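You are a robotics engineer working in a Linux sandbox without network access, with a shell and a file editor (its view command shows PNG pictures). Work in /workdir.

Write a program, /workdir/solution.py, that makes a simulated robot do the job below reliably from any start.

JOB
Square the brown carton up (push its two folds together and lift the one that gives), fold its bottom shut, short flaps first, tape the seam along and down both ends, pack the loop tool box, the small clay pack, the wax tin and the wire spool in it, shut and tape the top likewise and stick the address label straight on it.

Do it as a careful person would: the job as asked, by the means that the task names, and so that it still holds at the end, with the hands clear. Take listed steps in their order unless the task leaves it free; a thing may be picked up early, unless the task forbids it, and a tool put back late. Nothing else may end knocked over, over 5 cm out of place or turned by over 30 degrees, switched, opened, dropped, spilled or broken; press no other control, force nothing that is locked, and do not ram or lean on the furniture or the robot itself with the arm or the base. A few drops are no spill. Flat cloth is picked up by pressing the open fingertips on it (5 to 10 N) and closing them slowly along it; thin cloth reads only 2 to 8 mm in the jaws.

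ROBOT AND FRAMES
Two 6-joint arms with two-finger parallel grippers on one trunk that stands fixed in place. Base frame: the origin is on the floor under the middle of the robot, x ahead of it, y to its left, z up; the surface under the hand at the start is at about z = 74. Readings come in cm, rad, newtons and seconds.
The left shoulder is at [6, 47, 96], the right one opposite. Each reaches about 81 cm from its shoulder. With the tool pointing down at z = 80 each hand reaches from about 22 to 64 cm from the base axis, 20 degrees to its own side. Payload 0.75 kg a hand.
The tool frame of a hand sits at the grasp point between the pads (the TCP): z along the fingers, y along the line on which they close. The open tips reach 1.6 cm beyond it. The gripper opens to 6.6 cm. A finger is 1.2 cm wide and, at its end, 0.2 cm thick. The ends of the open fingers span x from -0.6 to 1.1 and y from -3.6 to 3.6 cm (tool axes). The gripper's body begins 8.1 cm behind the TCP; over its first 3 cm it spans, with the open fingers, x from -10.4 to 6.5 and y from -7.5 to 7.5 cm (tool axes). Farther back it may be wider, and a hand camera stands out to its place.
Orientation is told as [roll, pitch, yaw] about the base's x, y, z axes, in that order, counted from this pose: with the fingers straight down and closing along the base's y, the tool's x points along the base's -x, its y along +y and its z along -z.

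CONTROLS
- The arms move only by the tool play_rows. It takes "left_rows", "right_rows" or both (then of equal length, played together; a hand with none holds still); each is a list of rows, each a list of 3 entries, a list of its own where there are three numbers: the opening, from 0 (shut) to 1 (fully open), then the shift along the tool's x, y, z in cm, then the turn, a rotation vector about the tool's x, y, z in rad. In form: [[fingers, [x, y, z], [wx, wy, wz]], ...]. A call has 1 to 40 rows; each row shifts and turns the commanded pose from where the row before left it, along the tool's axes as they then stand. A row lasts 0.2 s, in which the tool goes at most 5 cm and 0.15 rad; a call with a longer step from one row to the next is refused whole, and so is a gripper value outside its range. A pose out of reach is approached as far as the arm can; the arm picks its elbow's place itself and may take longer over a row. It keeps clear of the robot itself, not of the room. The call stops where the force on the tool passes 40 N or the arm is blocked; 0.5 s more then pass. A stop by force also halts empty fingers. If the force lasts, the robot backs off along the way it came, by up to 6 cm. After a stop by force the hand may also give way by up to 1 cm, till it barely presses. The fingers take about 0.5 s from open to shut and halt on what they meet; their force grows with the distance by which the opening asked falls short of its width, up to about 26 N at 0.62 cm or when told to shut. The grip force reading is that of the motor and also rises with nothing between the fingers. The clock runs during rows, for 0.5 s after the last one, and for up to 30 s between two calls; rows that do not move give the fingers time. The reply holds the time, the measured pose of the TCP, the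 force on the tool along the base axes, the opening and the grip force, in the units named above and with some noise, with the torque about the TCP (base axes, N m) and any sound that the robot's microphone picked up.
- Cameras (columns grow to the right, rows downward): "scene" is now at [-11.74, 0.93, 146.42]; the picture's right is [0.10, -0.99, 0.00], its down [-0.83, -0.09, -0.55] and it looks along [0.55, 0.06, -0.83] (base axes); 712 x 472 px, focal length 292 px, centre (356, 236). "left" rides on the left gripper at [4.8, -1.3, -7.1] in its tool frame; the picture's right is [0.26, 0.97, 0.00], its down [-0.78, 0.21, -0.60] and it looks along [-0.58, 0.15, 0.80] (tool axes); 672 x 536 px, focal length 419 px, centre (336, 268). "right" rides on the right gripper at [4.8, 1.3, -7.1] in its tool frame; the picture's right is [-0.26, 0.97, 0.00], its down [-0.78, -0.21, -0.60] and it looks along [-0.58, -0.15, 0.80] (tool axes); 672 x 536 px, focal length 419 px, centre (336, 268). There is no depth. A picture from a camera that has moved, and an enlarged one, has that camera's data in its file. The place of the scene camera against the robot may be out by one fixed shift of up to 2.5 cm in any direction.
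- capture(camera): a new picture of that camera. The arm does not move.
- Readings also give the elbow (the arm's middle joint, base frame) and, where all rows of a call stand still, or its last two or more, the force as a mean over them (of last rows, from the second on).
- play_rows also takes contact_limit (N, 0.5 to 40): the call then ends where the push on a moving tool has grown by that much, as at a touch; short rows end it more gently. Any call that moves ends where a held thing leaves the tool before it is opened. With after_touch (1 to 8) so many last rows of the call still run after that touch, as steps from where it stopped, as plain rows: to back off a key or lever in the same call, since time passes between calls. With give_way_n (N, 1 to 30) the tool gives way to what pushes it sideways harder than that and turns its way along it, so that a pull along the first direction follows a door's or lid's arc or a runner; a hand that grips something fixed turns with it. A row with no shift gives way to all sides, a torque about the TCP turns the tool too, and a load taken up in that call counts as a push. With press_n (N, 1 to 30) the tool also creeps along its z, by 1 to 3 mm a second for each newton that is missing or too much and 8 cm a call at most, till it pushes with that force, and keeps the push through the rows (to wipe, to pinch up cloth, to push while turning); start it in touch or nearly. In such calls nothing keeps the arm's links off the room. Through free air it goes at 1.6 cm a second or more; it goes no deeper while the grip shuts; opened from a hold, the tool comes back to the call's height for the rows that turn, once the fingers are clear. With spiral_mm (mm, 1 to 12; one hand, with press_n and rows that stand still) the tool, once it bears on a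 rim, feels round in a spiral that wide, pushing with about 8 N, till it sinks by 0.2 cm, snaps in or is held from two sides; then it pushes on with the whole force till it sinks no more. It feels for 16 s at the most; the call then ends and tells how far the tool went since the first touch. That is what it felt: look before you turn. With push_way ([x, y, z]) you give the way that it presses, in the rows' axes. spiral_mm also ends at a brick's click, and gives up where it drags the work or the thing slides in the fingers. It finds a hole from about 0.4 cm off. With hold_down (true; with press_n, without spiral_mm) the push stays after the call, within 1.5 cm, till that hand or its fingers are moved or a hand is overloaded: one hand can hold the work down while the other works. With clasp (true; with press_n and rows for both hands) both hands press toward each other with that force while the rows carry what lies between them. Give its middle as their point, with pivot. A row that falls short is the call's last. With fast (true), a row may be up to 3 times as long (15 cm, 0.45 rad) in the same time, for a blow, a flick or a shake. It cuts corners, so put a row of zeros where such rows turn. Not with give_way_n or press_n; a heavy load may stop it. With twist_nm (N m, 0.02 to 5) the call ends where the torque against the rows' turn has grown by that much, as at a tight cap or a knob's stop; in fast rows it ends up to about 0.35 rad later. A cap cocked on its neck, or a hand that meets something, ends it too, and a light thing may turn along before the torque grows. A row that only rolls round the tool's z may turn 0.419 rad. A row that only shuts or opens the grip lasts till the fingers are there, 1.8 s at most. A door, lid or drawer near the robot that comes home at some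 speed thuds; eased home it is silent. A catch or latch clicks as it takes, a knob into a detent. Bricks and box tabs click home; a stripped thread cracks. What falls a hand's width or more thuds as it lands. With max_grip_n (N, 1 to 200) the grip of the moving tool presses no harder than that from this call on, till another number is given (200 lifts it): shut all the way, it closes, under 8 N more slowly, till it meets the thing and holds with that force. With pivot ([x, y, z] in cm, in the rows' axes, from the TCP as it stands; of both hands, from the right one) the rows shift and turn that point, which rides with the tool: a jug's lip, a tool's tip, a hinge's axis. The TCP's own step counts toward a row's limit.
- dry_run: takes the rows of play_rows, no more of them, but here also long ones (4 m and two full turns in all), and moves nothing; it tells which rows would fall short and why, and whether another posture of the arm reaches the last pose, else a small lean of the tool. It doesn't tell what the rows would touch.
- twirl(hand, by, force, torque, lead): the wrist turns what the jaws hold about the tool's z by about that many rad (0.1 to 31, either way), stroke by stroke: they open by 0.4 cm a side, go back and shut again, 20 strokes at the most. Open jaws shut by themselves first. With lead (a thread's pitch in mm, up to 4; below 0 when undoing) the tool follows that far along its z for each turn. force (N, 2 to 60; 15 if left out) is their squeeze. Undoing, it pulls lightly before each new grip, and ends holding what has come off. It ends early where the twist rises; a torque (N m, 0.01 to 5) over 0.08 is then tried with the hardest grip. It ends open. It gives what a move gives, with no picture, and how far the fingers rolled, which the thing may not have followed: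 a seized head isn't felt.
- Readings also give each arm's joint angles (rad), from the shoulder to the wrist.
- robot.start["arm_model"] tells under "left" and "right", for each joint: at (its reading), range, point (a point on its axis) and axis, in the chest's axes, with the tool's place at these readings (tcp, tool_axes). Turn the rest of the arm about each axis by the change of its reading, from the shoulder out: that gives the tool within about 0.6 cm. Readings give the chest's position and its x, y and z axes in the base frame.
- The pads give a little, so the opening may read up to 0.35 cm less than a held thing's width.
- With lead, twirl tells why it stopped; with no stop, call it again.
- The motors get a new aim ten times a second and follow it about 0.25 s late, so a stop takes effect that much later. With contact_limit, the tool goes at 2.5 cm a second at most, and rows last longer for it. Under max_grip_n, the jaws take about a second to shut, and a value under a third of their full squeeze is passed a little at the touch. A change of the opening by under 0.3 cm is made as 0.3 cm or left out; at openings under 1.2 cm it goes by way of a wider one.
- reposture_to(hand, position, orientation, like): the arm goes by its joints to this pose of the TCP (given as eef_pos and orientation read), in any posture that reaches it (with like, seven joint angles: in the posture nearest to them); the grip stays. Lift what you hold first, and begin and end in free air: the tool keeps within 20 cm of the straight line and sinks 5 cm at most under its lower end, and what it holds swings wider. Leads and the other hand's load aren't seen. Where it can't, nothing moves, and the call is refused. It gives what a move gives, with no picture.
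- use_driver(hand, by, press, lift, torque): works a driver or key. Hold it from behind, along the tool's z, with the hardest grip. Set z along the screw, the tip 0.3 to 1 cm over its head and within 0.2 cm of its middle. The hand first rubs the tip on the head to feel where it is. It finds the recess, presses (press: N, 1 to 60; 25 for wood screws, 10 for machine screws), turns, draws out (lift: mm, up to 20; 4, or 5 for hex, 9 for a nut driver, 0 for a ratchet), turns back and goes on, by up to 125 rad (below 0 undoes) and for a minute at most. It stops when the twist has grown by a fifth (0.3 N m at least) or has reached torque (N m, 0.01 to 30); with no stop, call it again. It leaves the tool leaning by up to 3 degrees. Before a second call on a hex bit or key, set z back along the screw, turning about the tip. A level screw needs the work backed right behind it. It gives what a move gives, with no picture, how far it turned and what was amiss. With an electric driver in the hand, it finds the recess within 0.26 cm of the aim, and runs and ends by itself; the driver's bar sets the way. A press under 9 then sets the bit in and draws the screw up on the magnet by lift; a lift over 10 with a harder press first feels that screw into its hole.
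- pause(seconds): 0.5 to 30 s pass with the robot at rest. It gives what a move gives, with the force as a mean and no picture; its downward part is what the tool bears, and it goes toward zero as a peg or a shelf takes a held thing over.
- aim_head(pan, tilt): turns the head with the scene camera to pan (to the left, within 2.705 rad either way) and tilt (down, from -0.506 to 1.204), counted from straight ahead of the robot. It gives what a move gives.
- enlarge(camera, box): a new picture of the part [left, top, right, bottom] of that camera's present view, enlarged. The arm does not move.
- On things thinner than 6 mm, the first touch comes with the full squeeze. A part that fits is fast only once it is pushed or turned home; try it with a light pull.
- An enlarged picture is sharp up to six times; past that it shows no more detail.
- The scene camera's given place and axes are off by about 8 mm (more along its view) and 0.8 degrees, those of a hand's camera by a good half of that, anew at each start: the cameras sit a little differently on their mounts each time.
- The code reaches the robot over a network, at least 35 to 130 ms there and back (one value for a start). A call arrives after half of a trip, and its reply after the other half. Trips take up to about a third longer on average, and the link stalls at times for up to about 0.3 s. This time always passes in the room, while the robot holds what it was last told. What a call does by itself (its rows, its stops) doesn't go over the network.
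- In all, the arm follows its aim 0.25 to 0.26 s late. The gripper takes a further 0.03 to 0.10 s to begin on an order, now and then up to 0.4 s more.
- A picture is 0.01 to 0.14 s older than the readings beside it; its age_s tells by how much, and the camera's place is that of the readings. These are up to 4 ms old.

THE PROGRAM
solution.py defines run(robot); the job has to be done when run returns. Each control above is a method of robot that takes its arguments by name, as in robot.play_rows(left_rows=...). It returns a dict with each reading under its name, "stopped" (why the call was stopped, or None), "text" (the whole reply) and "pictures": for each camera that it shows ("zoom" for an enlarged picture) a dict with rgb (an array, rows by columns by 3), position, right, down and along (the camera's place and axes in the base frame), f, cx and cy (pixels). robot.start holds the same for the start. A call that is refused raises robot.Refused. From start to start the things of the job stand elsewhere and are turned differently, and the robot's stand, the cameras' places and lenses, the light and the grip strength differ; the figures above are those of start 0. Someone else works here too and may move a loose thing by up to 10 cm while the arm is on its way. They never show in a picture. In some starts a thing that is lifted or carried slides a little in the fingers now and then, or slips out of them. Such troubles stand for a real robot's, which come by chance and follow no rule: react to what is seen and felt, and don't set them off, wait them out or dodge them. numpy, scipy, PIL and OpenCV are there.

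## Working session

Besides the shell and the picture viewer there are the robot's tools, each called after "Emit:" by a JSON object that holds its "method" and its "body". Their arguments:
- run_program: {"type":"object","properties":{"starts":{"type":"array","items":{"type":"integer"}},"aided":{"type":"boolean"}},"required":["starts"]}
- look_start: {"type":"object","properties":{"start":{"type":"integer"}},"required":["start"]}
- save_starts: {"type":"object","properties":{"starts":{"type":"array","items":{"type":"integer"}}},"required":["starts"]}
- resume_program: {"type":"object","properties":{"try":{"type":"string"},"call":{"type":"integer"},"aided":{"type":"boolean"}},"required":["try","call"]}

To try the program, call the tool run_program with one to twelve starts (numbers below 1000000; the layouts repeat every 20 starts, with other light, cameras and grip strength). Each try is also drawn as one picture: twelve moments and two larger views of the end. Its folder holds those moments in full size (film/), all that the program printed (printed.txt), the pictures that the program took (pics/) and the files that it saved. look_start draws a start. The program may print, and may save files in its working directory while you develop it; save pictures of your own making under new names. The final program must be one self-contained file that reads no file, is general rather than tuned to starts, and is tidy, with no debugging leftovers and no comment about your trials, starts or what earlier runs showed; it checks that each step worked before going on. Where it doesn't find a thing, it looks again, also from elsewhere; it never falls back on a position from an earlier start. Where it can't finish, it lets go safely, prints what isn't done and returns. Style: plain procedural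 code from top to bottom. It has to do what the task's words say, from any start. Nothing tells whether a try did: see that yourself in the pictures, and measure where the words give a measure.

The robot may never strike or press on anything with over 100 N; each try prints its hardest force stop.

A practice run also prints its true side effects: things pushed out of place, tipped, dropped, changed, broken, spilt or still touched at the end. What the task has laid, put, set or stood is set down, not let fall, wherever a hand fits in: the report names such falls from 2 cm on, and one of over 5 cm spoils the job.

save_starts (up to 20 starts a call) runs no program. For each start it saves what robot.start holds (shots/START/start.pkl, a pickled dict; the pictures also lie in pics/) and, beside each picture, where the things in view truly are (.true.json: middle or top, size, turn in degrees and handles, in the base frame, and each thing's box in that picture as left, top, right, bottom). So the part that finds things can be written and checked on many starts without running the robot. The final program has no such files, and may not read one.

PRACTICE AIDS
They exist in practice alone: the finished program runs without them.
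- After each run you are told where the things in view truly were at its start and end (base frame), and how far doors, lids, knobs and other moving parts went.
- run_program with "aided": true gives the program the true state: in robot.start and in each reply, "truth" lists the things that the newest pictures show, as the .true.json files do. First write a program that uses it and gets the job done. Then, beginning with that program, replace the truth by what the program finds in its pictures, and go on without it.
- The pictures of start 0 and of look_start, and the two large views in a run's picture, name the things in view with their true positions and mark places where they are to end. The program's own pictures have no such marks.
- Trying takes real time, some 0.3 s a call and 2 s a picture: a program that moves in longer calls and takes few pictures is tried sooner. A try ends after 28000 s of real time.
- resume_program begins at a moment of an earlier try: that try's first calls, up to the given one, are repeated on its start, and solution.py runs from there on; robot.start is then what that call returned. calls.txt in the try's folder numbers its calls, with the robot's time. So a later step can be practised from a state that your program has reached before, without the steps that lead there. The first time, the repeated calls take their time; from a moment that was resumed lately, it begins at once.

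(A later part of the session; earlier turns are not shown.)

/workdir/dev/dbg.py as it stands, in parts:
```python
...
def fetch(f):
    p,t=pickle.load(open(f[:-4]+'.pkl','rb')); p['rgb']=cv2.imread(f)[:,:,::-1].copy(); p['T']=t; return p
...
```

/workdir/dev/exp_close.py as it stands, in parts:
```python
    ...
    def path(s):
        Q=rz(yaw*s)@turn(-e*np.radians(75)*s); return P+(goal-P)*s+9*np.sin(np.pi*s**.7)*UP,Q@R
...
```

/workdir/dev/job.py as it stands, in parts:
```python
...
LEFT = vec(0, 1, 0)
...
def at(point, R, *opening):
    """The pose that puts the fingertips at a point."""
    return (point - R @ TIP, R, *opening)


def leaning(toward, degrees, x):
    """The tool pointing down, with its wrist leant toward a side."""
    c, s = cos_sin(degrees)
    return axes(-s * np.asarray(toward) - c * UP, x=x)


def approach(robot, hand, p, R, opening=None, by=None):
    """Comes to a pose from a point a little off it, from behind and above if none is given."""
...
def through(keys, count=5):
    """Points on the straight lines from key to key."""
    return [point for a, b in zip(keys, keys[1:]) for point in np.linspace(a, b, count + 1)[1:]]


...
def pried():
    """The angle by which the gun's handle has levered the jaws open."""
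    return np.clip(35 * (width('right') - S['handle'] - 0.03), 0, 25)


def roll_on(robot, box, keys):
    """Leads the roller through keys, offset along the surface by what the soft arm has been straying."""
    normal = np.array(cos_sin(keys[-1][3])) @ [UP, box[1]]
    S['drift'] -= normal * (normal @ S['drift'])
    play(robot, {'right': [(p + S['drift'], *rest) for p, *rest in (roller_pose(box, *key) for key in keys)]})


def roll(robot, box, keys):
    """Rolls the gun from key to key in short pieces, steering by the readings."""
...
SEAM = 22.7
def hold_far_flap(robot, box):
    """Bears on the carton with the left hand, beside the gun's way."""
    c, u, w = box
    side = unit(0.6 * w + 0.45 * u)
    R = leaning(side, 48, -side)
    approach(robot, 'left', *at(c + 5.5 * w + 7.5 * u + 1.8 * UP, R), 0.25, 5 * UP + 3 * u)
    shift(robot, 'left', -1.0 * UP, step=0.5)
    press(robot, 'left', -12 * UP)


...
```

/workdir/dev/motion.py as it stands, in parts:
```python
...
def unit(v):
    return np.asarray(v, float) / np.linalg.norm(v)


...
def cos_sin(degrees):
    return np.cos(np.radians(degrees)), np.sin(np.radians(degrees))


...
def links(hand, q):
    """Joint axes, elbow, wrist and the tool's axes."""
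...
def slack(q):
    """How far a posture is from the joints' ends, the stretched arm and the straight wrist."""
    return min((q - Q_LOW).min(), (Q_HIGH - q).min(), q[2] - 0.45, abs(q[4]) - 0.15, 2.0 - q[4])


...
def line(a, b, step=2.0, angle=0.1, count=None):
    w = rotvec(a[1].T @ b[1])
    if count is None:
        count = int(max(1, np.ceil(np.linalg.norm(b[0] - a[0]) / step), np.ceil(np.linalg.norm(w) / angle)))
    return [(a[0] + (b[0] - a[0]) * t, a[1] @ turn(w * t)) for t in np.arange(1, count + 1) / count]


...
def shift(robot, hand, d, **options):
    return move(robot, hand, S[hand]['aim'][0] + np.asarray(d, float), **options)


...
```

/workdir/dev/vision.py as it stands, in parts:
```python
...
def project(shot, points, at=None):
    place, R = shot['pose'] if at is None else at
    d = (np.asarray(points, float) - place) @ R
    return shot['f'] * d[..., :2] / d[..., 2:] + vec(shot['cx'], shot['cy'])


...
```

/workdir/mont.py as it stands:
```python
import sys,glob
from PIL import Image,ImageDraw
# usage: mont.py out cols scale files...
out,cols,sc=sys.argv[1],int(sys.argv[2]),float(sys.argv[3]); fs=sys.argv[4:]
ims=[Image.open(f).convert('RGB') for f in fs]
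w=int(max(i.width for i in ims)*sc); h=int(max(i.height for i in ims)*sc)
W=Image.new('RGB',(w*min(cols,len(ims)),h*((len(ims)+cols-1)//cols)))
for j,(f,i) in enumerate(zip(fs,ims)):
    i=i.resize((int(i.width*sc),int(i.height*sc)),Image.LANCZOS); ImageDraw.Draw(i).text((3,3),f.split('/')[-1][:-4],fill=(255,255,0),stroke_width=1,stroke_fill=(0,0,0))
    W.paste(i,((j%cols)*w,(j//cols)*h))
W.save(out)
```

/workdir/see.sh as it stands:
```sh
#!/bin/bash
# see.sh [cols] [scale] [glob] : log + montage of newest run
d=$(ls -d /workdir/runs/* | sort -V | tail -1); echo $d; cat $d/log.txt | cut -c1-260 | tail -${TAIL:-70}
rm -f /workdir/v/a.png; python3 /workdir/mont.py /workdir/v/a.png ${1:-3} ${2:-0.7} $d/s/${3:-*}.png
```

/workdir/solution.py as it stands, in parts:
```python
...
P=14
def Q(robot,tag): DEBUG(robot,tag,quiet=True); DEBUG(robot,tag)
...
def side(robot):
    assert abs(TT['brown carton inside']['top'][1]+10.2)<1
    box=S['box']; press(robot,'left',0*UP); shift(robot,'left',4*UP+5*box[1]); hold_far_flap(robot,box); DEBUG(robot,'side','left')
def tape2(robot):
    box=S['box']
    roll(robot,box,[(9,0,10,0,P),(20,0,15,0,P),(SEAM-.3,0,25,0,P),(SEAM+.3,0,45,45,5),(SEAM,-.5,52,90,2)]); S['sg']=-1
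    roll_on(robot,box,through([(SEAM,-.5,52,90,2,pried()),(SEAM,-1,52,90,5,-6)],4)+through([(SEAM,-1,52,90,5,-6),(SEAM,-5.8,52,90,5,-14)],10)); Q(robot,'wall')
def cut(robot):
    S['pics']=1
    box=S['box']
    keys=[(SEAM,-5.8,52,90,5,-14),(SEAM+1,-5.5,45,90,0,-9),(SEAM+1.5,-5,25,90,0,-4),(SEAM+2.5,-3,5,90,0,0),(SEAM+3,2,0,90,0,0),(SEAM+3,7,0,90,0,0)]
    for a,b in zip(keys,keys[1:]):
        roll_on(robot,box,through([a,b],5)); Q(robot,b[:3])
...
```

View /workdir/v/a.png

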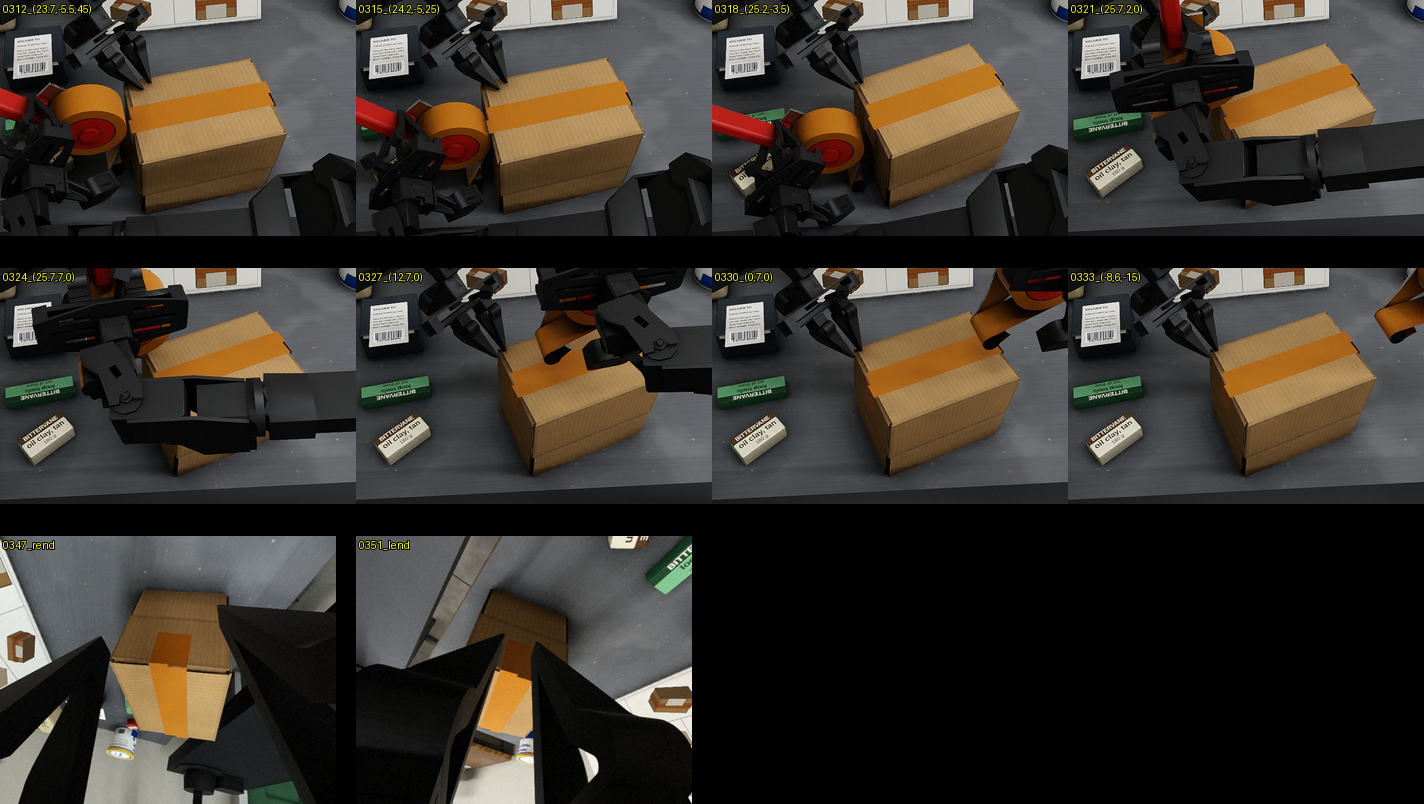

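```bash
cd /workdir; cat > /tmp/c1.py <<'E'
import sys; sys.path.insert(0,'/workdir/dev')
from job import *
np.set_printoptions(precision=1,suppress=True)
def segd(a,b,c,d):
    t=np.linspace(0,1,40)[:,None]; P=a+(b-a)*t; Q=c+(d-c)*t
    return np.linalg.norm(P[:,None]-Q[None],axis=2).min()
for z in (91.2,84.1):
  u=rz(9.2)@LEFT; box=vec(33.65,-9.88,z),u,np.cross(u,UP); c,u,w=box
  for (sw,su,ln,pw,pu) in ((.6,.45,48,5.5,7.5),(.6,.45,40,5.8,8.5),(.6,.3,40,6,9),(.6,.45,35,6,9),(.6,.8,45,6,8.5)):
    side=unit(sw*w+su*u); R=leaning(side,ln,-side); p,R=at(c+pw*w+pu*u+.4*UP,R); q=ik('left',p,R); _,el,wr,_=links('left',q)
    out=[]
    for lean in (25,32,38,45,52):
        ds=[]
        for h in (0,-3,-6):
            ro=c+12.6*u+(h+.2)*UP; a=np.array(cos_sin(lean))@[UP,u]; b=np.array(cos_sin(lean+90))@[UP,u]
            ds.append(min(segd(ro+16.7*a-.7*b,ro+28.6*a+1.5*b,el,wr),segd(ro+16.7*a-.7*b,ro+28.6*a+1.5*b,el,SHOULDER['left'])))
        out.append(min(ds))
    print(z,sw,su,ln,pw,pu,'slack',round(slack(q),2),el,wr,np.array(out))
E
python3 /tmp/c1.py
```

```text
91.2 0.6 0.45 48 5.5 7.5 slack 0.33 [ 26.6  29.4 110.2] [ 49.1  10.  105.8] [8.6 6.5 5.  3.5 2.7]
91.2 0.6 0.45 40 5.8 8.5 slack 0.38 [ 25.6  29.4 111.6] [ 47.8   9.5 107.9] [7.5 5.8 4.2 2.6 3.5]
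91.2 0.6 0.3 40 6 9 slack 0.12 [ 27.1  28.1 107.6] [ 49.5   8.2 107.9] [8.2 5.9 4.3 2.7 1.3]
91.2 0.6 0.45 35 6 9 slack 0.41 [ 25.   29.3 112.2] [ 46.8   9.  109.1] [6.8 5.  3.8 2.3 4. ]
91.2 0.6 0.8 45 6 8.5 slack 0.55 [ 23.7  31.8 115.8] [ 45.4  13.1 106.6] [8.3 6.4 4.9 4.  5.7]
84.1 0.6 0.45 48 5.5 7.5 slack 0.25 [ 27.4  28.6 107.9] [49.1 10.  98.7] [8.4 6.5 4.9 4.5 6.4]
84.1 0.6 0.45 40 5.8 8.5 slack 0.31 [ 26.4  28.7 109.6] [ 47.8   9.5 100.8] [7.5 5.7 4.4 5.2 7.7]
84.1 0.6 0.3 40 6 9 slack 0.19 [ 27.5  27.8 106.3] [ 49.5   8.2 100.8] [7.7 5.8 4.3 3.4 5.3]
84.1 0.6 0.45 35 6 9 slack 0.34 [ 25.8  28.6 110.4] [ 46.8   9.  102. ] [6.8 5.  4.2 5.6 8.3]
84.1 0.6 0.8 45 6 8.5 slack 0.45 [ 25.1  30.5 113.3] [45.4 13.1 99.5] [8.3 6.4 5.5 6.5 9. ]
```

```bash
cd /workdir; python3 - <<'E'
s=open('solution.py').read()
a=s.index("def tape2("); b=s.index("    for a,b in zip(keys,keys[1:]):")
s=s[:a]+'''def tape2(robot):
    box=S['box']; L=36
    roll(robot,box,[(9,0,10,0,P),(20,0,15,0,P),(SEAM-.3,0,22,0,P),(SEAM+.3,0,32,45,5),(SEAM,-.5,L,90,2)]); S['sg']=-1
    roll_on(robot,box,through([(SEAM,-.5,L,90,2,pried()),(SEAM,-1,L,90,5,-6)],4)+through([(SEAM,-1,L,90,5,-6),(SEAM,-5.5,L,90,5,-14)],10)); Q(robot,'wall')
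def cut(robot):
    S['pics']=1
    box=S['box']
    keys=[(SEAM,-5.5,36,90,5,-14),(SEAM+.5,-5.5,25,90,0,-11),(SEAM+1.5,-5,15,90,0,-6),(SEAM+2.5,-3,5,90,0,0),(SEAM+3,2,0,90,0,0),(SEAM+3,7,0,90,0,0)]
'''+s[b:]
open('solution.py','w').write(s)
E
echo "071_start6 side" > resume.txt
```

```text
(no output)
```

Emit:
{"method": "resume_program", "body": {"try": "071_start6", "call": 289, "aided": true}}

```text
start 6: the program ran to its end; ended at 516 s after 61 calls; force stops 0; side effects: none; picture: runs/073_start6/film.png
truly, at the start (base frame, cm): brown carton middle [43.0, -10.7, 74.2], turned -80.0 degrees; loop tool box middle [42.2, 18.3, 75.2], turned 100.0 degrees; brown carton inside top [38.9, -11.4, 81.8], turned -80.0 degrees; small clay pack middle [31.9, 14.1, 75.6], turned -54.0 degrees; wax tin middle [39.5, 36.2, 75.3], turned -137.0 degrees; wire spool middle [30.4, 30.6, 75.7], turned 36.0 degrees; address label middle [55.0, 20.1, 81.5], turned -83.0 degrees; brown carton left bottom flap middle [34.3, -8.7, 74.8], turned to 0.0 degrees (shut 90.0, open 0.0); lid middle [41.0, 47.5, 84.6], turned -90.0 degrees; brown carton front bottom flap middle [34.5, -12.2, 74.2], turned to 0.0 degrees (shut 90.0, open 0.0); brown carton left wall middle [42.4, -7.2, 74.8], turned to 2.0 degrees (shut 90.0, open 0.0); brown carton left top flap middle [50.5, -5.8, 74.8], turned to 0.0 degrees (shut 90.0, open 0.0); brown carton front top flap middle [51.5, -9.2, 74.2], turned to 0.0 degrees (shut 90.0, open 0.0); shellac tub middle [41.0, 47.5, 79.4], turned -90.0 degrees; brown carton back bottom flap middle [37.1, -27.0, 75.1], turned to 0.0 degrees (shut 90.0, open 0.0); brown carton back wall middle [45.6, -25.5, 75.1], turned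 to 178.0 degrees (shut 90.0, open 0.0)
truly, at the end (base frame, cm): brown carton middle [25.3, -11.7, 86.4], turned -80.0 degrees; loop tool box middle [42.2, 18.4, 75.2], turned 100.0 degrees; brown carton inside top [32.9, -10.4, 90.6], turned -80.0 degrees; small clay pack middle [32.0, 16.1, 75.6], turned -51.0 degrees; wax tin middle [39.5, 36.2, 75.3], turned -137.0 degrees; wire spool middle [30.4, 30.6, 75.7], turned 36.0 degrees; address label middle [55.0, 20.1, 81.5], turned -83.0 degrees; lid middle [41.0, 47.5, 84.6], turned -90.0 degrees; lid middle [41.0, -67.0, 84.6], turned -90.0 degrees; shellac tub middle [41.0, 47.5, 79.4], turned -90.0 degrees; clay slip tub middle [41.0, -67.0, 79.4], turned -90.0 degrees; red tape gun middle [44.0, -42.8, 76.9], turned 6.0 degrees; brown carton right wall middle [34.8, -21.7, 86.4], turned to 87.7 degrees (shut 90.0, open 0.0); brown carton right bottom flap middle [34.3, -18.0, 90.4], turned to 96.8 degrees (shut 90.0, open 0.0)
truly, parts that move: brown carton left bottom flap turns from 90 (shut) to 0 (open) degrees: 0 at the start, 0 to 99.6 on the way, 99.6 at the end; brown carton front bottom flap turns from 90 (shut) to 0 (open) degrees: 0 at the start, 0 to 90.6 on the way, 90.5 at the end; brown carton left wall turns from 90 (shut) to 0 (open) degrees: 2 at the start, 2 to 87.7 on the way, 87.7 at the end; brown carton left top flap turns from 90 (shut) to 0 (open) degrees: 0 at the start, 0 to 0.3 on the way, 0.3 at the end; brown carton front top flap turns from 90 (shut) to 0 (open) degrees: 0 at the start, -0.1 to 1.3 on the way, -0.1 at the end; brown carton back bottom flap turns from 90 (shut) to 0 (open) degrees: 0 at the start, 0 to 90.5 on the way, 90.5 at the end; brown carton back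 wall turns from 90 (shut) to 0 (open) degrees: 178 at the start, 92.3 to 178 on the way, 92.3 at the end; brown carton back top flap turns from 90 (shut) to 0 (open) degrees: 0.9 at the start, -1.3 to 2.2 on the way, 2.1 at the end
```

```bash
cd /workdir; TAIL=24 ./see.sh 4 0.5 | sed 's/  */ /g' | cut -c1-150
```

```text
/workdir/runs/073_start6
(20, 0, 15, 0, 14) bb=90 fb=90 lb=100 bt=1 ft=1 lt=0 bw=92 lw=88 ([32.7, -10.1, 90.6], -80.0)
 [300] TEXT ['heard: rip']
[22.4 0. 22. 0. 14. ] at [22.2 -0.2 1.7] true [22.1 -0.2 1.2] pry 0 0 C [-4.2 1.6 -0.7] T -0.43 Fz 6.5 d [-0.2 0.3 -0.3]
[23. 0. 32. 45. 5.] at [23.7 0.2 1. ] true [23.9 0.1 0.4] pry 0 0 C [-4.3 1.5 -0.7] T 0.26 Fz -4.3 d [-0.3 0.4 -0.4]
[22.7 -0.5 36. 90. 2. ] at [23.9 0.2 0.2] true [23.9 0.2 -0.3] pry 0 0 C [-4.2 1.6 -0.7] T 0.26 Fz -4.7 d [-0.4 -0. -0.9]
 [306] TEXT ['heard: snap, rip, snap, rip, snap']
wall at [22.4 0.7 -1.6] true [23.5 0.6 -3. ] pry -10 5 C [-4.6 0.7 -0.9] T 0.64 Fz 11.1 d [-0.4 -0.1 -0.9]
wall bb=90 fb=90 lb=100 rb=97 bt=0 bw=92 lw=88 ([32.7, -10.4, 90.6], -80.0)
== done tape2 call 307 t 449.1
(23.2, -5.5, 25) at [22.8 0.5 -1.8] true [23.8 0.3 -2.6] pry -4 1 C [-4.3 1.2 -0.9] T 0.18 Fz 8.3 d [-0.4 -0.1 -0.9]
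(23.2, -5.5, 25) bb=90 fb=90 lb=100 rb=97 bt=-1 lt=0 bw=92 lw=88 ([32.4, -10.5, 90.6], -80.0)
(24.2, -5, 15) at [24. 0.7 -2. ] true [24.2 0.5 -2.5] pry 0 0 C [-4.1 1.6 -0.9] T -0.47 Fz 8.9 d [-0.4 -0.1 -0.9]
(24.2, -5, 15) bb=90 fb=90 lb=100 rb=97 bt=0 bw=92 lw=88 rw=88 ([32.7, -10.5, 90.6], -80.0)
(25.2, -3, 5) at [26.7 0.2 -2.9] true [27.3 0.1 -3.3] pry -1 0 C [-4.2 1.5 -0.8] T 0.05 Fz -4.4 d [-0.4 -0.1 -0.9]
(25.2, -3, 5) bb=90 fb=90 lb=100 rb=97 bt=2 bw=92 lw=88 rw=88 ([32.9, -10.4, 90.6], -80.0)
(25.7, 2, 0) at [27.1 -0. 1.1] true [27.7 -0.1 0.8] pry -1 0 C [-4.1 1.5 -0.8] T 0.03 Fz -8.0 d [-0.4 -0.1 -0.9]
(25.7, 7, 0) at [27.1 0.1 6.2] true [27.7 0. 5.9] pry -1 0 C [-4.2 1.5 -0.8] T 0.08 Fz -8.5 d [-0.4 -0.1 -0.9]
== done cut call 322 t 458.6
(12, 7, 0) at [12.3 0.1 8.4] true [12.6 -0.1 7.9] pry 0 0 C [-4.3 1.7 -0.9] T 0.11 Fz -3.9 d [-0.4 -0.1 -0.9]
(0, 7, 0) at [0.5 0.1 8.4] true [ 1. -0.1 8. ] pry -1 0 C [-4.3 1.6 -0.9] T 0.11 Fz -2.7 d [-0.4 -0.1 -0.9]
(-8, 6, -15) at [-7.6 0.1 7.2] true [-7.1 -0.1 6.9] pry 0 0 C [-4.2 1.6 -0.9] T 0.05 Fz -3.7 d [-0.4 -0.1 -0.9]
{'name': 'red tape gun', 'centre': [44.0, -42.8, 76.9], 'size': [30.7, 12.5, 5.8], 'yaw': 6.0, 'tilt': 0, 'foot_top_z': [74.0, 79.8], 'handles': [[34.
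frame [ 33.84 -10.11 91.2 ] 9.743641287037162
== done back call 350 t 516.1
```

View /workdir/v/a.png

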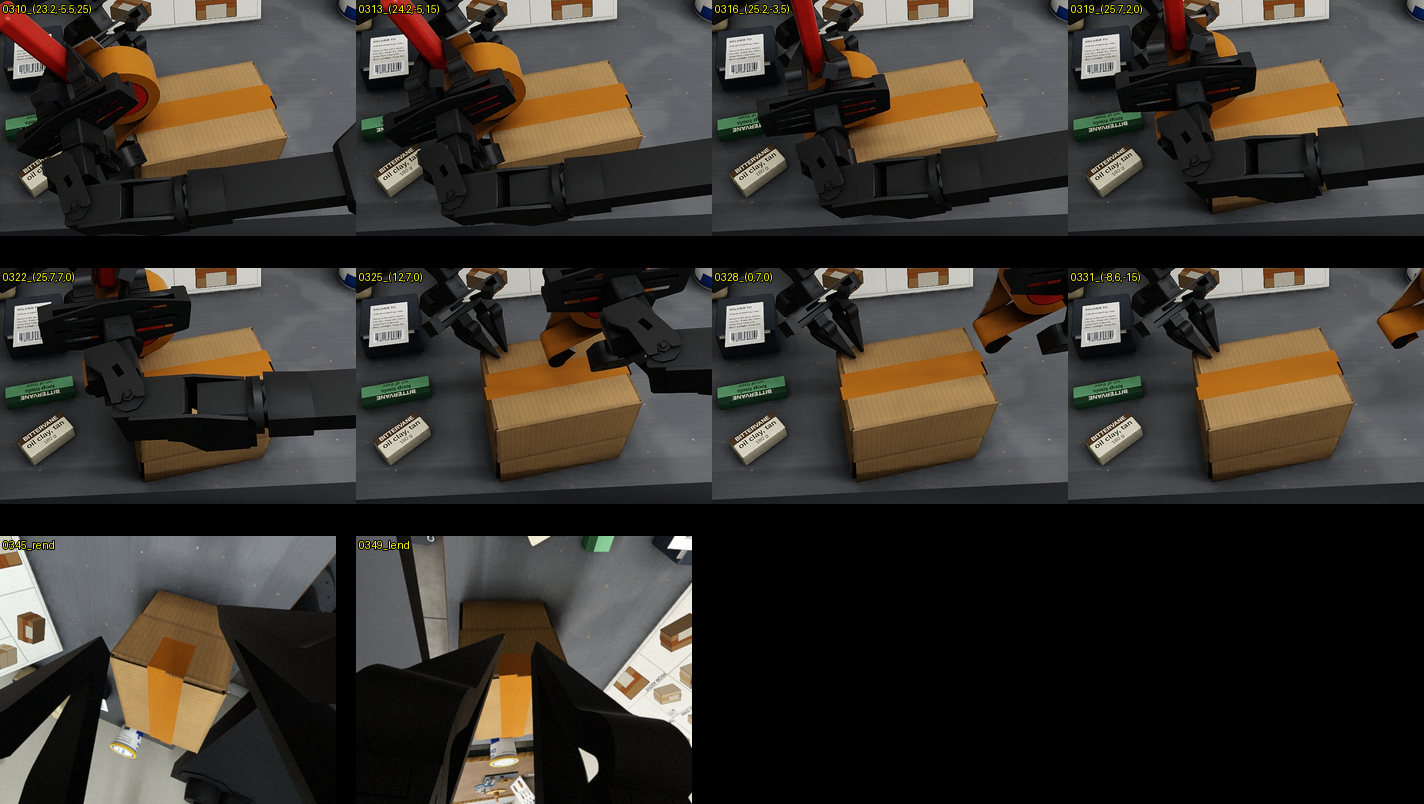

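```bash
cd /workdir
cat > /tmp/c2.py <<'E'
import sys; sys.path.insert(0,'/workdir/dev')
from job import *
import itertools
np.set_printoptions(precision=1,suppress=True)
def segd(a,b,c,d):
    t=np.linspace(0,1,25)[:,None]; P=a+(b-a)*t; Q=c+(d-c)*t
    return np.linalg.norm(P[:,None]-Q[None],axis=2).min()
B=[((-2.5,2.5),(-7.5,7.5),(-11,-7.8)),((-10.4,-2),(-2.3,2.3),(-13,-7.5)),((2,6.5),(-3,3),(-11,-7.3)),((-2.5,2.5),(-3,3),(-20,-11))]
H=np.array([p for b in B for p in itertools.product(*b)])
res=[]
for az,ln,ro,pw,pu in itertools.product((35,45,55,65),(40,48,56,64),(-40,-20,0,20,40,140,160,180,200,220),(5.8,),(7.5,)):
  m=[]
  for z,x,y,th in ((91.2,33.5,-9.5,11),(84.1,33.5,-9.5,11),(91.2,35,-10,10),(84.1,35,-10,10)):
    u=rz(th)@LEFT; box=vec(x,y,z),u,np.cross(u,UP); c,u,w=box
    side=np.array(cos_sin(az))@[w,u]; R=leaning(side,ln,-side)@rz(ro); p,R=at(c+pw*w+pu*u+.4*UP,R); q=ik('left',p,R); _,el,wr,_=links('left',q)
    ds=[]
    for lean in (25,32,38,45,49):
        for h in (0,-3,-6):
            r=c+12.6*u+(h+.2)*UP; a=np.array(cos_sin(lean))@[UP,u]; b=np.array(cos_sin(lean+90))@[UP,u]
            ds.append(segd(r+16.7*a-.7*b,r+28.6*a+1.5*b,el,wr))
    P=p+H@R.T-c
    m.append((slack(q),min(ds),(P@w).min()-2.9,(P[:,2]+z).min()-82.5))
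  m=np.min(m,0)
  if m[0]>.1 and m[2]>.8 and m[3]>0: res.append((m[1],az,ln,ro,pw,pu,m))
for r in sorted(res,key=lambda r:-r[0])[:14]: print(r[1:])
E
python3 /tmp/c2.py
```

```text
(55, 64, 180, 5.8, 7.5, array([0.3, 4.4, 0.9, 0.3]))
(45, 64, 180, 5.8, 7.5, array([0.2, 4.4, 2.7, 0.3]))
(45, 56, 140, 5.8, 7.5, array([0.3, 3.7, 2.1, 1.4]))
(45, 56, 180, 5.8, 7.5, array([0.3, 3.7, 2. , 1.8]))
(45, 56, 160, 5.8, 7.5, array([0.3, 3.7, 2. , 1.2]))
(35, 56, 220, 5.8, 7.5, array([0.1, 3.6, 1.1, 1.4]))
(35, 56, 200, 5.8, 7.5, array([0.1, 3.5, 1.5, 1.2]))
(35, 56, 180, 5.8, 7.5, array([0.1, 3.5, 2.9, 1.8]))
(35, 56, 140, 5.8, 7.5, array([0.1, 3.5, 3.7, 1.4]))
(35, 56, 160, 5.8, 7.5, array([0.1, 3.5, 3.4, 1.2]))
(45, 48, -40, 5.8, 7.5, array([0.3, 3.2, 1.2, 0.9]))
(45, 48, -20, 5.8, 7.5, array([0.3, 3.2, 1.2, 0. ]))
(45, 48, 0, 5.8, 7.5, array([0.3, 3.1, 1.5, 0.1]))
(45, 48, 20, 5.8, 7.5, array([0.3, 3.1, 1.8, 0. ]))
```

```bash
cd /workdir; python3 - <<'E'
s=open('dev/job.py').read()
s=s.replace('''    side = unit(0.6 * w + 0.45 * u)
    R = leaning(side, 48, -side)
    approach(robot, 'left', *at(c + 5.5 * w + 7.5 * u + 1.8 * UP, R), 0.25, 5 * UP + 3 * u)''','''    side = unit(w + u)
    R = leaning(side, 58, side)
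    approach(robot, 'left', *at(c + 5.5 * w + 7.5 * u + 1.8 * UP, R), 0.25, 7 * UP + 3 * u)''')
open('dev/job.py','w').write(s)
s=open('solution.py').read()
s=s.replace("L=36","L=46").replace("(SEAM+.3,0,32,45,5)","(SEAM+.3,0,40,45,5)").replace("(SEAM,-1,L,90,5,-6)","(SEAM,-1,L,90,5,-5)").replace("(SEAM,-5.5,L,90,5,-14)","(SEAM,-5.5,L,90,5,-13)")
s=s.replace("keys=[(SEAM,-5.5,36,90,5,-14),(SEAM+.5,-5.5,25,90,0,-11),(SEAM+1.5,-5,15,90,0,-6),","keys=[(SEAM,-5.5,46,90,5,-13),(SEAM,-5.5,35,90,5,-13),(SEAM,-5.5,25,90,5,-13),(SEAM+1.5,-5,15,90,0,-6),")
s=s.replace("shift(robot,'left',4*UP+5*box[1]);","shift(robot,'left',9*UP+5*box[1]);")
open('solution.py','w').write(s)
E
echo "071_start6 tape1" > resume.txt
```

```text
(no output)
```

Emit:
{"method": "resume_program", "body": {"try": "071_start6", "call": 280, "aided": true}}

```text
start 6: the program ran to its end; ended at 525 s after 75 calls; force stops 0; side effects: none; picture: runs/074_start6/film.png
truly, at the start (base frame, cm): brown carton middle [43.0, -10.7, 74.2], turned -80.0 degrees; loop tool box middle [42.2, 18.3, 75.2], turned 100.0 degrees; brown carton inside top [38.9, -11.4, 81.8], turned -80.0 degrees; small clay pack middle [31.9, 14.1, 75.6], turned -54.0 degrees; wax tin middle [39.5, 36.2, 75.3], turned -137.0 degrees; wire spool middle [30.4, 30.6, 75.7], turned 36.0 degrees; address label middle [55.0, 20.1, 81.5], turned -83.0 degrees; brown carton left bottom flap middle [34.3, -8.7, 74.8], turned to 0.0 degrees (shut 90.0, open 0.0); lid middle [41.0, 47.5, 84.6], turned -90.0 degrees; brown carton front bottom flap middle [34.5, -12.2, 74.2], turned to 0.0 degrees (shut 90.0, open 0.0); brown carton left wall middle [42.4, -7.2, 74.8], turned to 2.0 degrees (shut 90.0,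 open 0.0); brown carton left top flap middle [50.5, -5.8, 74.8], turned to 0.0 degrees (shut 90.0, open 0.0); brown carton front top flap middle [51.5, -9.2, 74.2], turned to 0.0 degrees (shut 90.0, open 0.0); shellac tub middle [41.0, 47.5, 79.4], turned -90.0 degrees; brown carton back bottom flap middle [37.1, -27.0, 75.1], turned to 0.0 degrees (shut 90.0, open 0.0); brown carton back wall middle [45.6, -25.5, 75.1], turned to 178.0 degrees (shut 90.0, open 0.0)
truly, at the end (base frame, cm): brown carton middle [25.5, -12.4, 86.4], turned -79.0 degrees; loop tool box middle [42.2, 18.4, 75.2], turned 100.0 degrees; brown carton inside top [33.0, -10.8, 90.6], turned -79.0 degrees; small clay pack middle [32.0, 16.1, 75.6], turned -51.0 degrees; wax tin middle [39.5, 36.2, 75.3], turned -137.0 degrees; wire spool middle [30.4, 30.6, 75.7], turned 36.0 degrees; address label middle [55.0, 20.1, 81.5], turned -83.0 degrees; lid middle [41.0, 47.5, 84.6], turned -90.0 degrees; lid middle [41.0, -67.0, 84.6], turned -90.0 degrees; shellac tub middle [41.0, 47.5, 79.4], turned -90.0 degrees; clay slip tub middle [41.0, -67.0, 79.4], turned -90.0 degrees; brown carton right wall middle [35.3, -22.1, 86.4], turned to 87.7 degrees (shut 90.0, open 0.0); red tape gun middle [44.6, -42.7, 76.9], turned 6.0 degrees; brown carton right bottom flap middle [34.6, -18.3, 90.4], turned to 96.8 degrees (shut 90.0, open 0.0)
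truly, parts that move: brown carton left bottom flap turns from 90 (shut) to 0 (open) degrees: 0 at the start, 0 to 164.1 on the way, 99.6 at the end; brown carton front bottom flap turns from 90 (shut) to 0 (open) degrees: 0 at the start, -25.7 to 90.6 on the way, 90.5 at the end; brown carton left wall turns from 90 (shut) to 0 (open) degrees: 2 at the start, 2 to 135 on the way, 87.7 at the end; brown carton left top flap turns from 90 (shut) to 0 (open) degrees: 0 at the start, 0 to 0.4 on the way, 0.3 at the end; brown carton front top flap turns from 90 (shut) to 0 (open) degrees: 0 at the start, -1.8 to 2.9 on the way, 1.3 at the end; brown carton back bottom flap turns from 90 (shut) to 0 (open) degrees: 0 at the start, -25 to 90.5 on the way, 90.5 at the end; brown carton back wall turns from 90 (shut) to 0 (open) degrees: 178 at the start, 45 to 178 on the way, 92.3 at the end; brown carton back top flap turns from 90 (shut) to 0 (open) degrees: 0 at the start, 0 to 1.9 on the way, 1 at the end
```

```bash
cd /workdir; TAIL=45 ./see.sh 4 0.5 | sed 's/  */ /g' | cut -c1-150 | grep -v "TEXT \['heard: rip'\]"
```

```text
/workdir/runs/074_start6
side l tip [37.9 -1.6 92. ] e [ 0. 0. -0.] er [-1. 0. 0.] F [ 4. -3. 17.] w 1.62 q [ 0.7 0.8 1.1 1.1 1.4 -1.8]
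side bb=90 fb=91 lb=100 bt=1 ft=1 lt=0 bw=92 lw=88 ([32.7, -10.1, 90.6], -80.0)
== done side call 289 t 436.9
[11.2 0. 11. 0. 14. ] at [11.2 -0.2 1.9] true [11.5 -0.1 1.3] pry -1 0 C [-4.3 1.6 -0.7] T -0.2 Fz 8.8 d [-0.4 0.1 -0.4]
[13.4 0. 12. 0. 14. ] at [13.5 -0.1 1.9] true [13.6 -0.1 1.3] pry 0 0 C [-4.4 1.6 -0.7] T -0.26 Fz 9.1 d [-0.3 0.1 -0.4]
[15.6 0. 13. 0. 14. ] at [15.4 -0.1 1.9] true [15.7 -0.1 1.3] pry -1 0 C [-4.3 1.6 -0.7] T -0.27 Fz 6.9 d [-0.2 0.2 -0.4]
[17.8 0. 14. 0. 14. ] at [17.9 -0.1 1.9] true [18. 0. 1.3] pry 0 0 C [-4.3 1.6 -0.6] T -0.26 Fz 5.9 d [-0.2 0.2 -0.4]
[20. 0. 15. 0. 14.] at [19.9 0.1 1.9] true [20.2 0.2 1.3] pry -1 0 C [-4.4 1.5 -0.6] T -0.34 Fz 7.0 d [-0.3 0.3 -0.5]
[22.4 0. 22. 0. 14. ] at [22.3 -0. 1.8] true [22.3 -0. 1.2] pry 0 0 C [-4.3 1.5 -0.7] T -0.49 Fz 5.7 d [-0.2 0.3 -0.4]
[22.7 0. 31. 22.5 9.5] at [23.6 -0.2 0.4] true [23.9 -0. -0.4] pry -1 0 C [-4.4 1.5 -0.5] T 0.28 Fz -4.9 d [-0.1 0.1 0.4]
[23. 0. 40. 45. 5.] at [23.6 0.2 1.5] true [23.8 0.4 0.7] pry -1 0 C [-4.3 1.5 -0.6] T 0.25 Fz -5.6 d [-0.2 0.1 -0.3]
[22.7 -0.5 46. 90. 2. ] at [23.8 0.3 0.5] true [23.9 0.5 -0.3] pry -1 0 C [-4.3 1.5 -0.5] T 0.32 Fz -5.1 d [-0.4 0. -1. ]
wall at [23.2 0.2 -4.6] true [23.8 0.3 -6. ] pry -12 8 C [-4.7 0.5 -0.6] T 1.03 Fz -1.9 d [-0.4 -0.1 -1. ]
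== done tape2 call 309 t 456.3
 [310] TEXT ['heard: snap']
(22.7, -5.5, 35) at [23.2 -0. -5. ] true [24.1 0.2 -6.3] pry -13 9 C [-4.7 0.5 -0.5] T 0.77 Fz -3.7 d [-0.4 -0.1 -1. ]
(22.7, -5.5, 35) bb=90 fb=90 lb=100 rb=97 bt=1 lt=0 bw=92 lw=88 ([32.8, -10.4, 90.6], -80.0)
(22.7, -5.5, 25) at [23.5 -0.1 -4.6] true [24.4 0.1 -5.7] pry -13 9 C [-4.8 0.6 -0.5] T 0.81 Fz -0.1 d [-0.4 -0.1 -1. ]
(22.7, -5.5, 25) bb=90 fb=90 lb=100 rb=97 bt=1 lt=0 bw=92 lw=88 ([33.0, -10.8, 90.6], -79.0)
(24.2, -5, 15) at [26.7 -0.1 -5.3] true [28. 0. -6.1] pry -12 8 C [-4.8 0.6 -0.6] T 0.13 Fz -4.4 d [-0.4 -0.1 -1. ]
(25.2, -3, 5) at [27.1 -0. -3.8] true [28.3 0.5 -4.7] pry -5 1 C [-4.9 1.3 -0.2] T 0.08 Fz -6.3 d [-0.4 -0.1 -1. ]
(25.7, 2, 0) at [27.2 -0.2 1.1] true [28.2 0.4 0.2] pry -3 0 C [-4.9 1.5 -0.1] T 0.06 Fz -8.0 d [-0.4 -0.1 -1. ]
(25.7, 7, 0) at [27.1 -0.1 6.1] true [28.2 0.5 5.3] pry -3 0 C [-4.8 1.5 -0.1] T 0.07 Fz -7.2 d [-0.4 -0.1 -1. ]
== done cut call 327 t 467.7
(12, 7, 0) at [12.3 0. 8.4] true [13.3 0.5 7.4] pry -2 0 C [-5. 1.5 -0.2] T 0.1 Fz -4.7 d [-0.4 -0.1 -1. ]
(0, 7, 0) at [0.3 0.3 8.3] true [1. 0.7 7.3] pry -2 0 C [-4.9 1.5 -0.3] T 0.1 Fz -2.7 d [-0.4 -0.1 -1. ]
(-8, 6, -15) at [-7.9 0.2 7.1] true [-6.9 0.6 6.4] pry -2 0 C [-4.9 1.5 -0.3] T 0.02 Fz -2.6 d [-0.4 -0.1 -1. ]
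{'name': 'red tape gun', 'centre': [44.6, -42.7, 76.9], 'size': [30.7, 12.5, 5.8], 'yaw': 6.0, 'tilt': 0, 'foot_top_z': [74.0, 79.8], 'handles': [[35.
frame [ 34. -10.57 91.2 ] 11.534620653644717
== done back call 355 t 525.0
```

View /workdir/v/a.png

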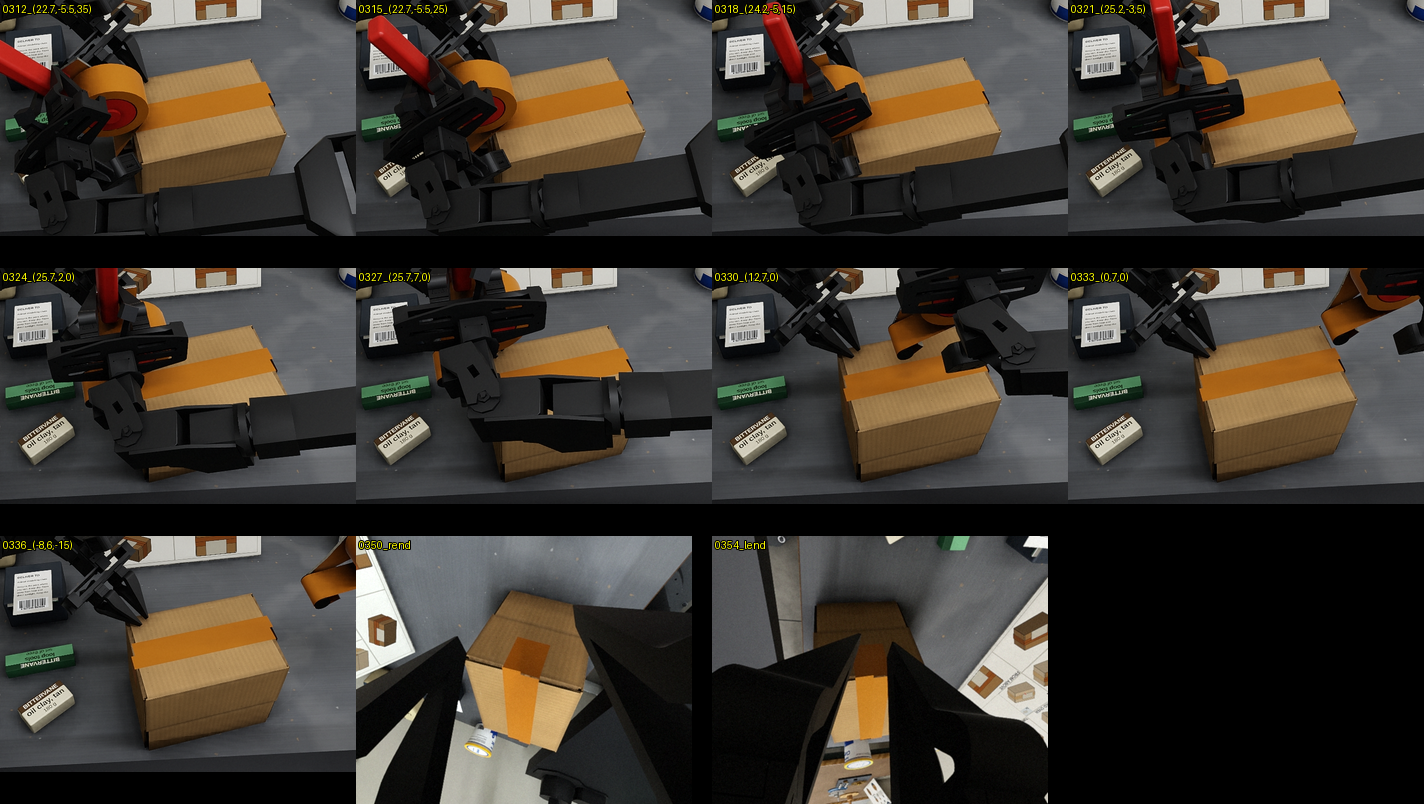

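```bash
cd /workdir
cat > /tmp/rect.py <<'E'
import sys; sys.path.insert(0,'/workdir/dev')
from dbg import *
import glob
def rect(p,o,a,b,na,nb,sc=20):
    A,B=np.meshgrid(np.arange(-na,na,1/sc),np.arange(-1,nb,1/sc))
    uv=project(p,o+A[...,None]*a+B[...,None]*b).astype(np.float32)-.5
    im=cv2.remap(p['rgb'],uv[...,0],uv[...,1],cv2.INTER_LINEAR)
    im=np.clip(im*1.6,0,255).astype(np.uint8)
    for k in range(0,nb): cv2.line(im,(0,(k+1)*sc),(12,(k+1)*sc),(255,255,255),1); cv2.putText(im,str(k),(14,(k+1)*sc+4),0,.35,(255,255,255))
    return im
d=sys.argv[1]; c=vec(*map(float,sys.argv[2:5])); u=rz(float(sys.argv[5]))@LEFT if 0 else rz(float(sys.argv[5]))@vec(0,1,0); w=np.cross(u,UP)
r=fetch(glob.glob(d+'/s/*rend.png')[0]); l=fetch(glob.glob(d+'/s/*lend.png')[0])
cv2.imwrite('/workdir/v/a.png',np.hstack([rect(r,c-11.35*u+.2*UP,w,-UP,9,11),rect(l,c+11.35*u+.2*UP,w,-UP,9,11)])[:,:,::-1])
E
python3 /tmp/rect.py runs/074_start6 34 -10.57 91.2 11.5
```

```text
(no output)
```

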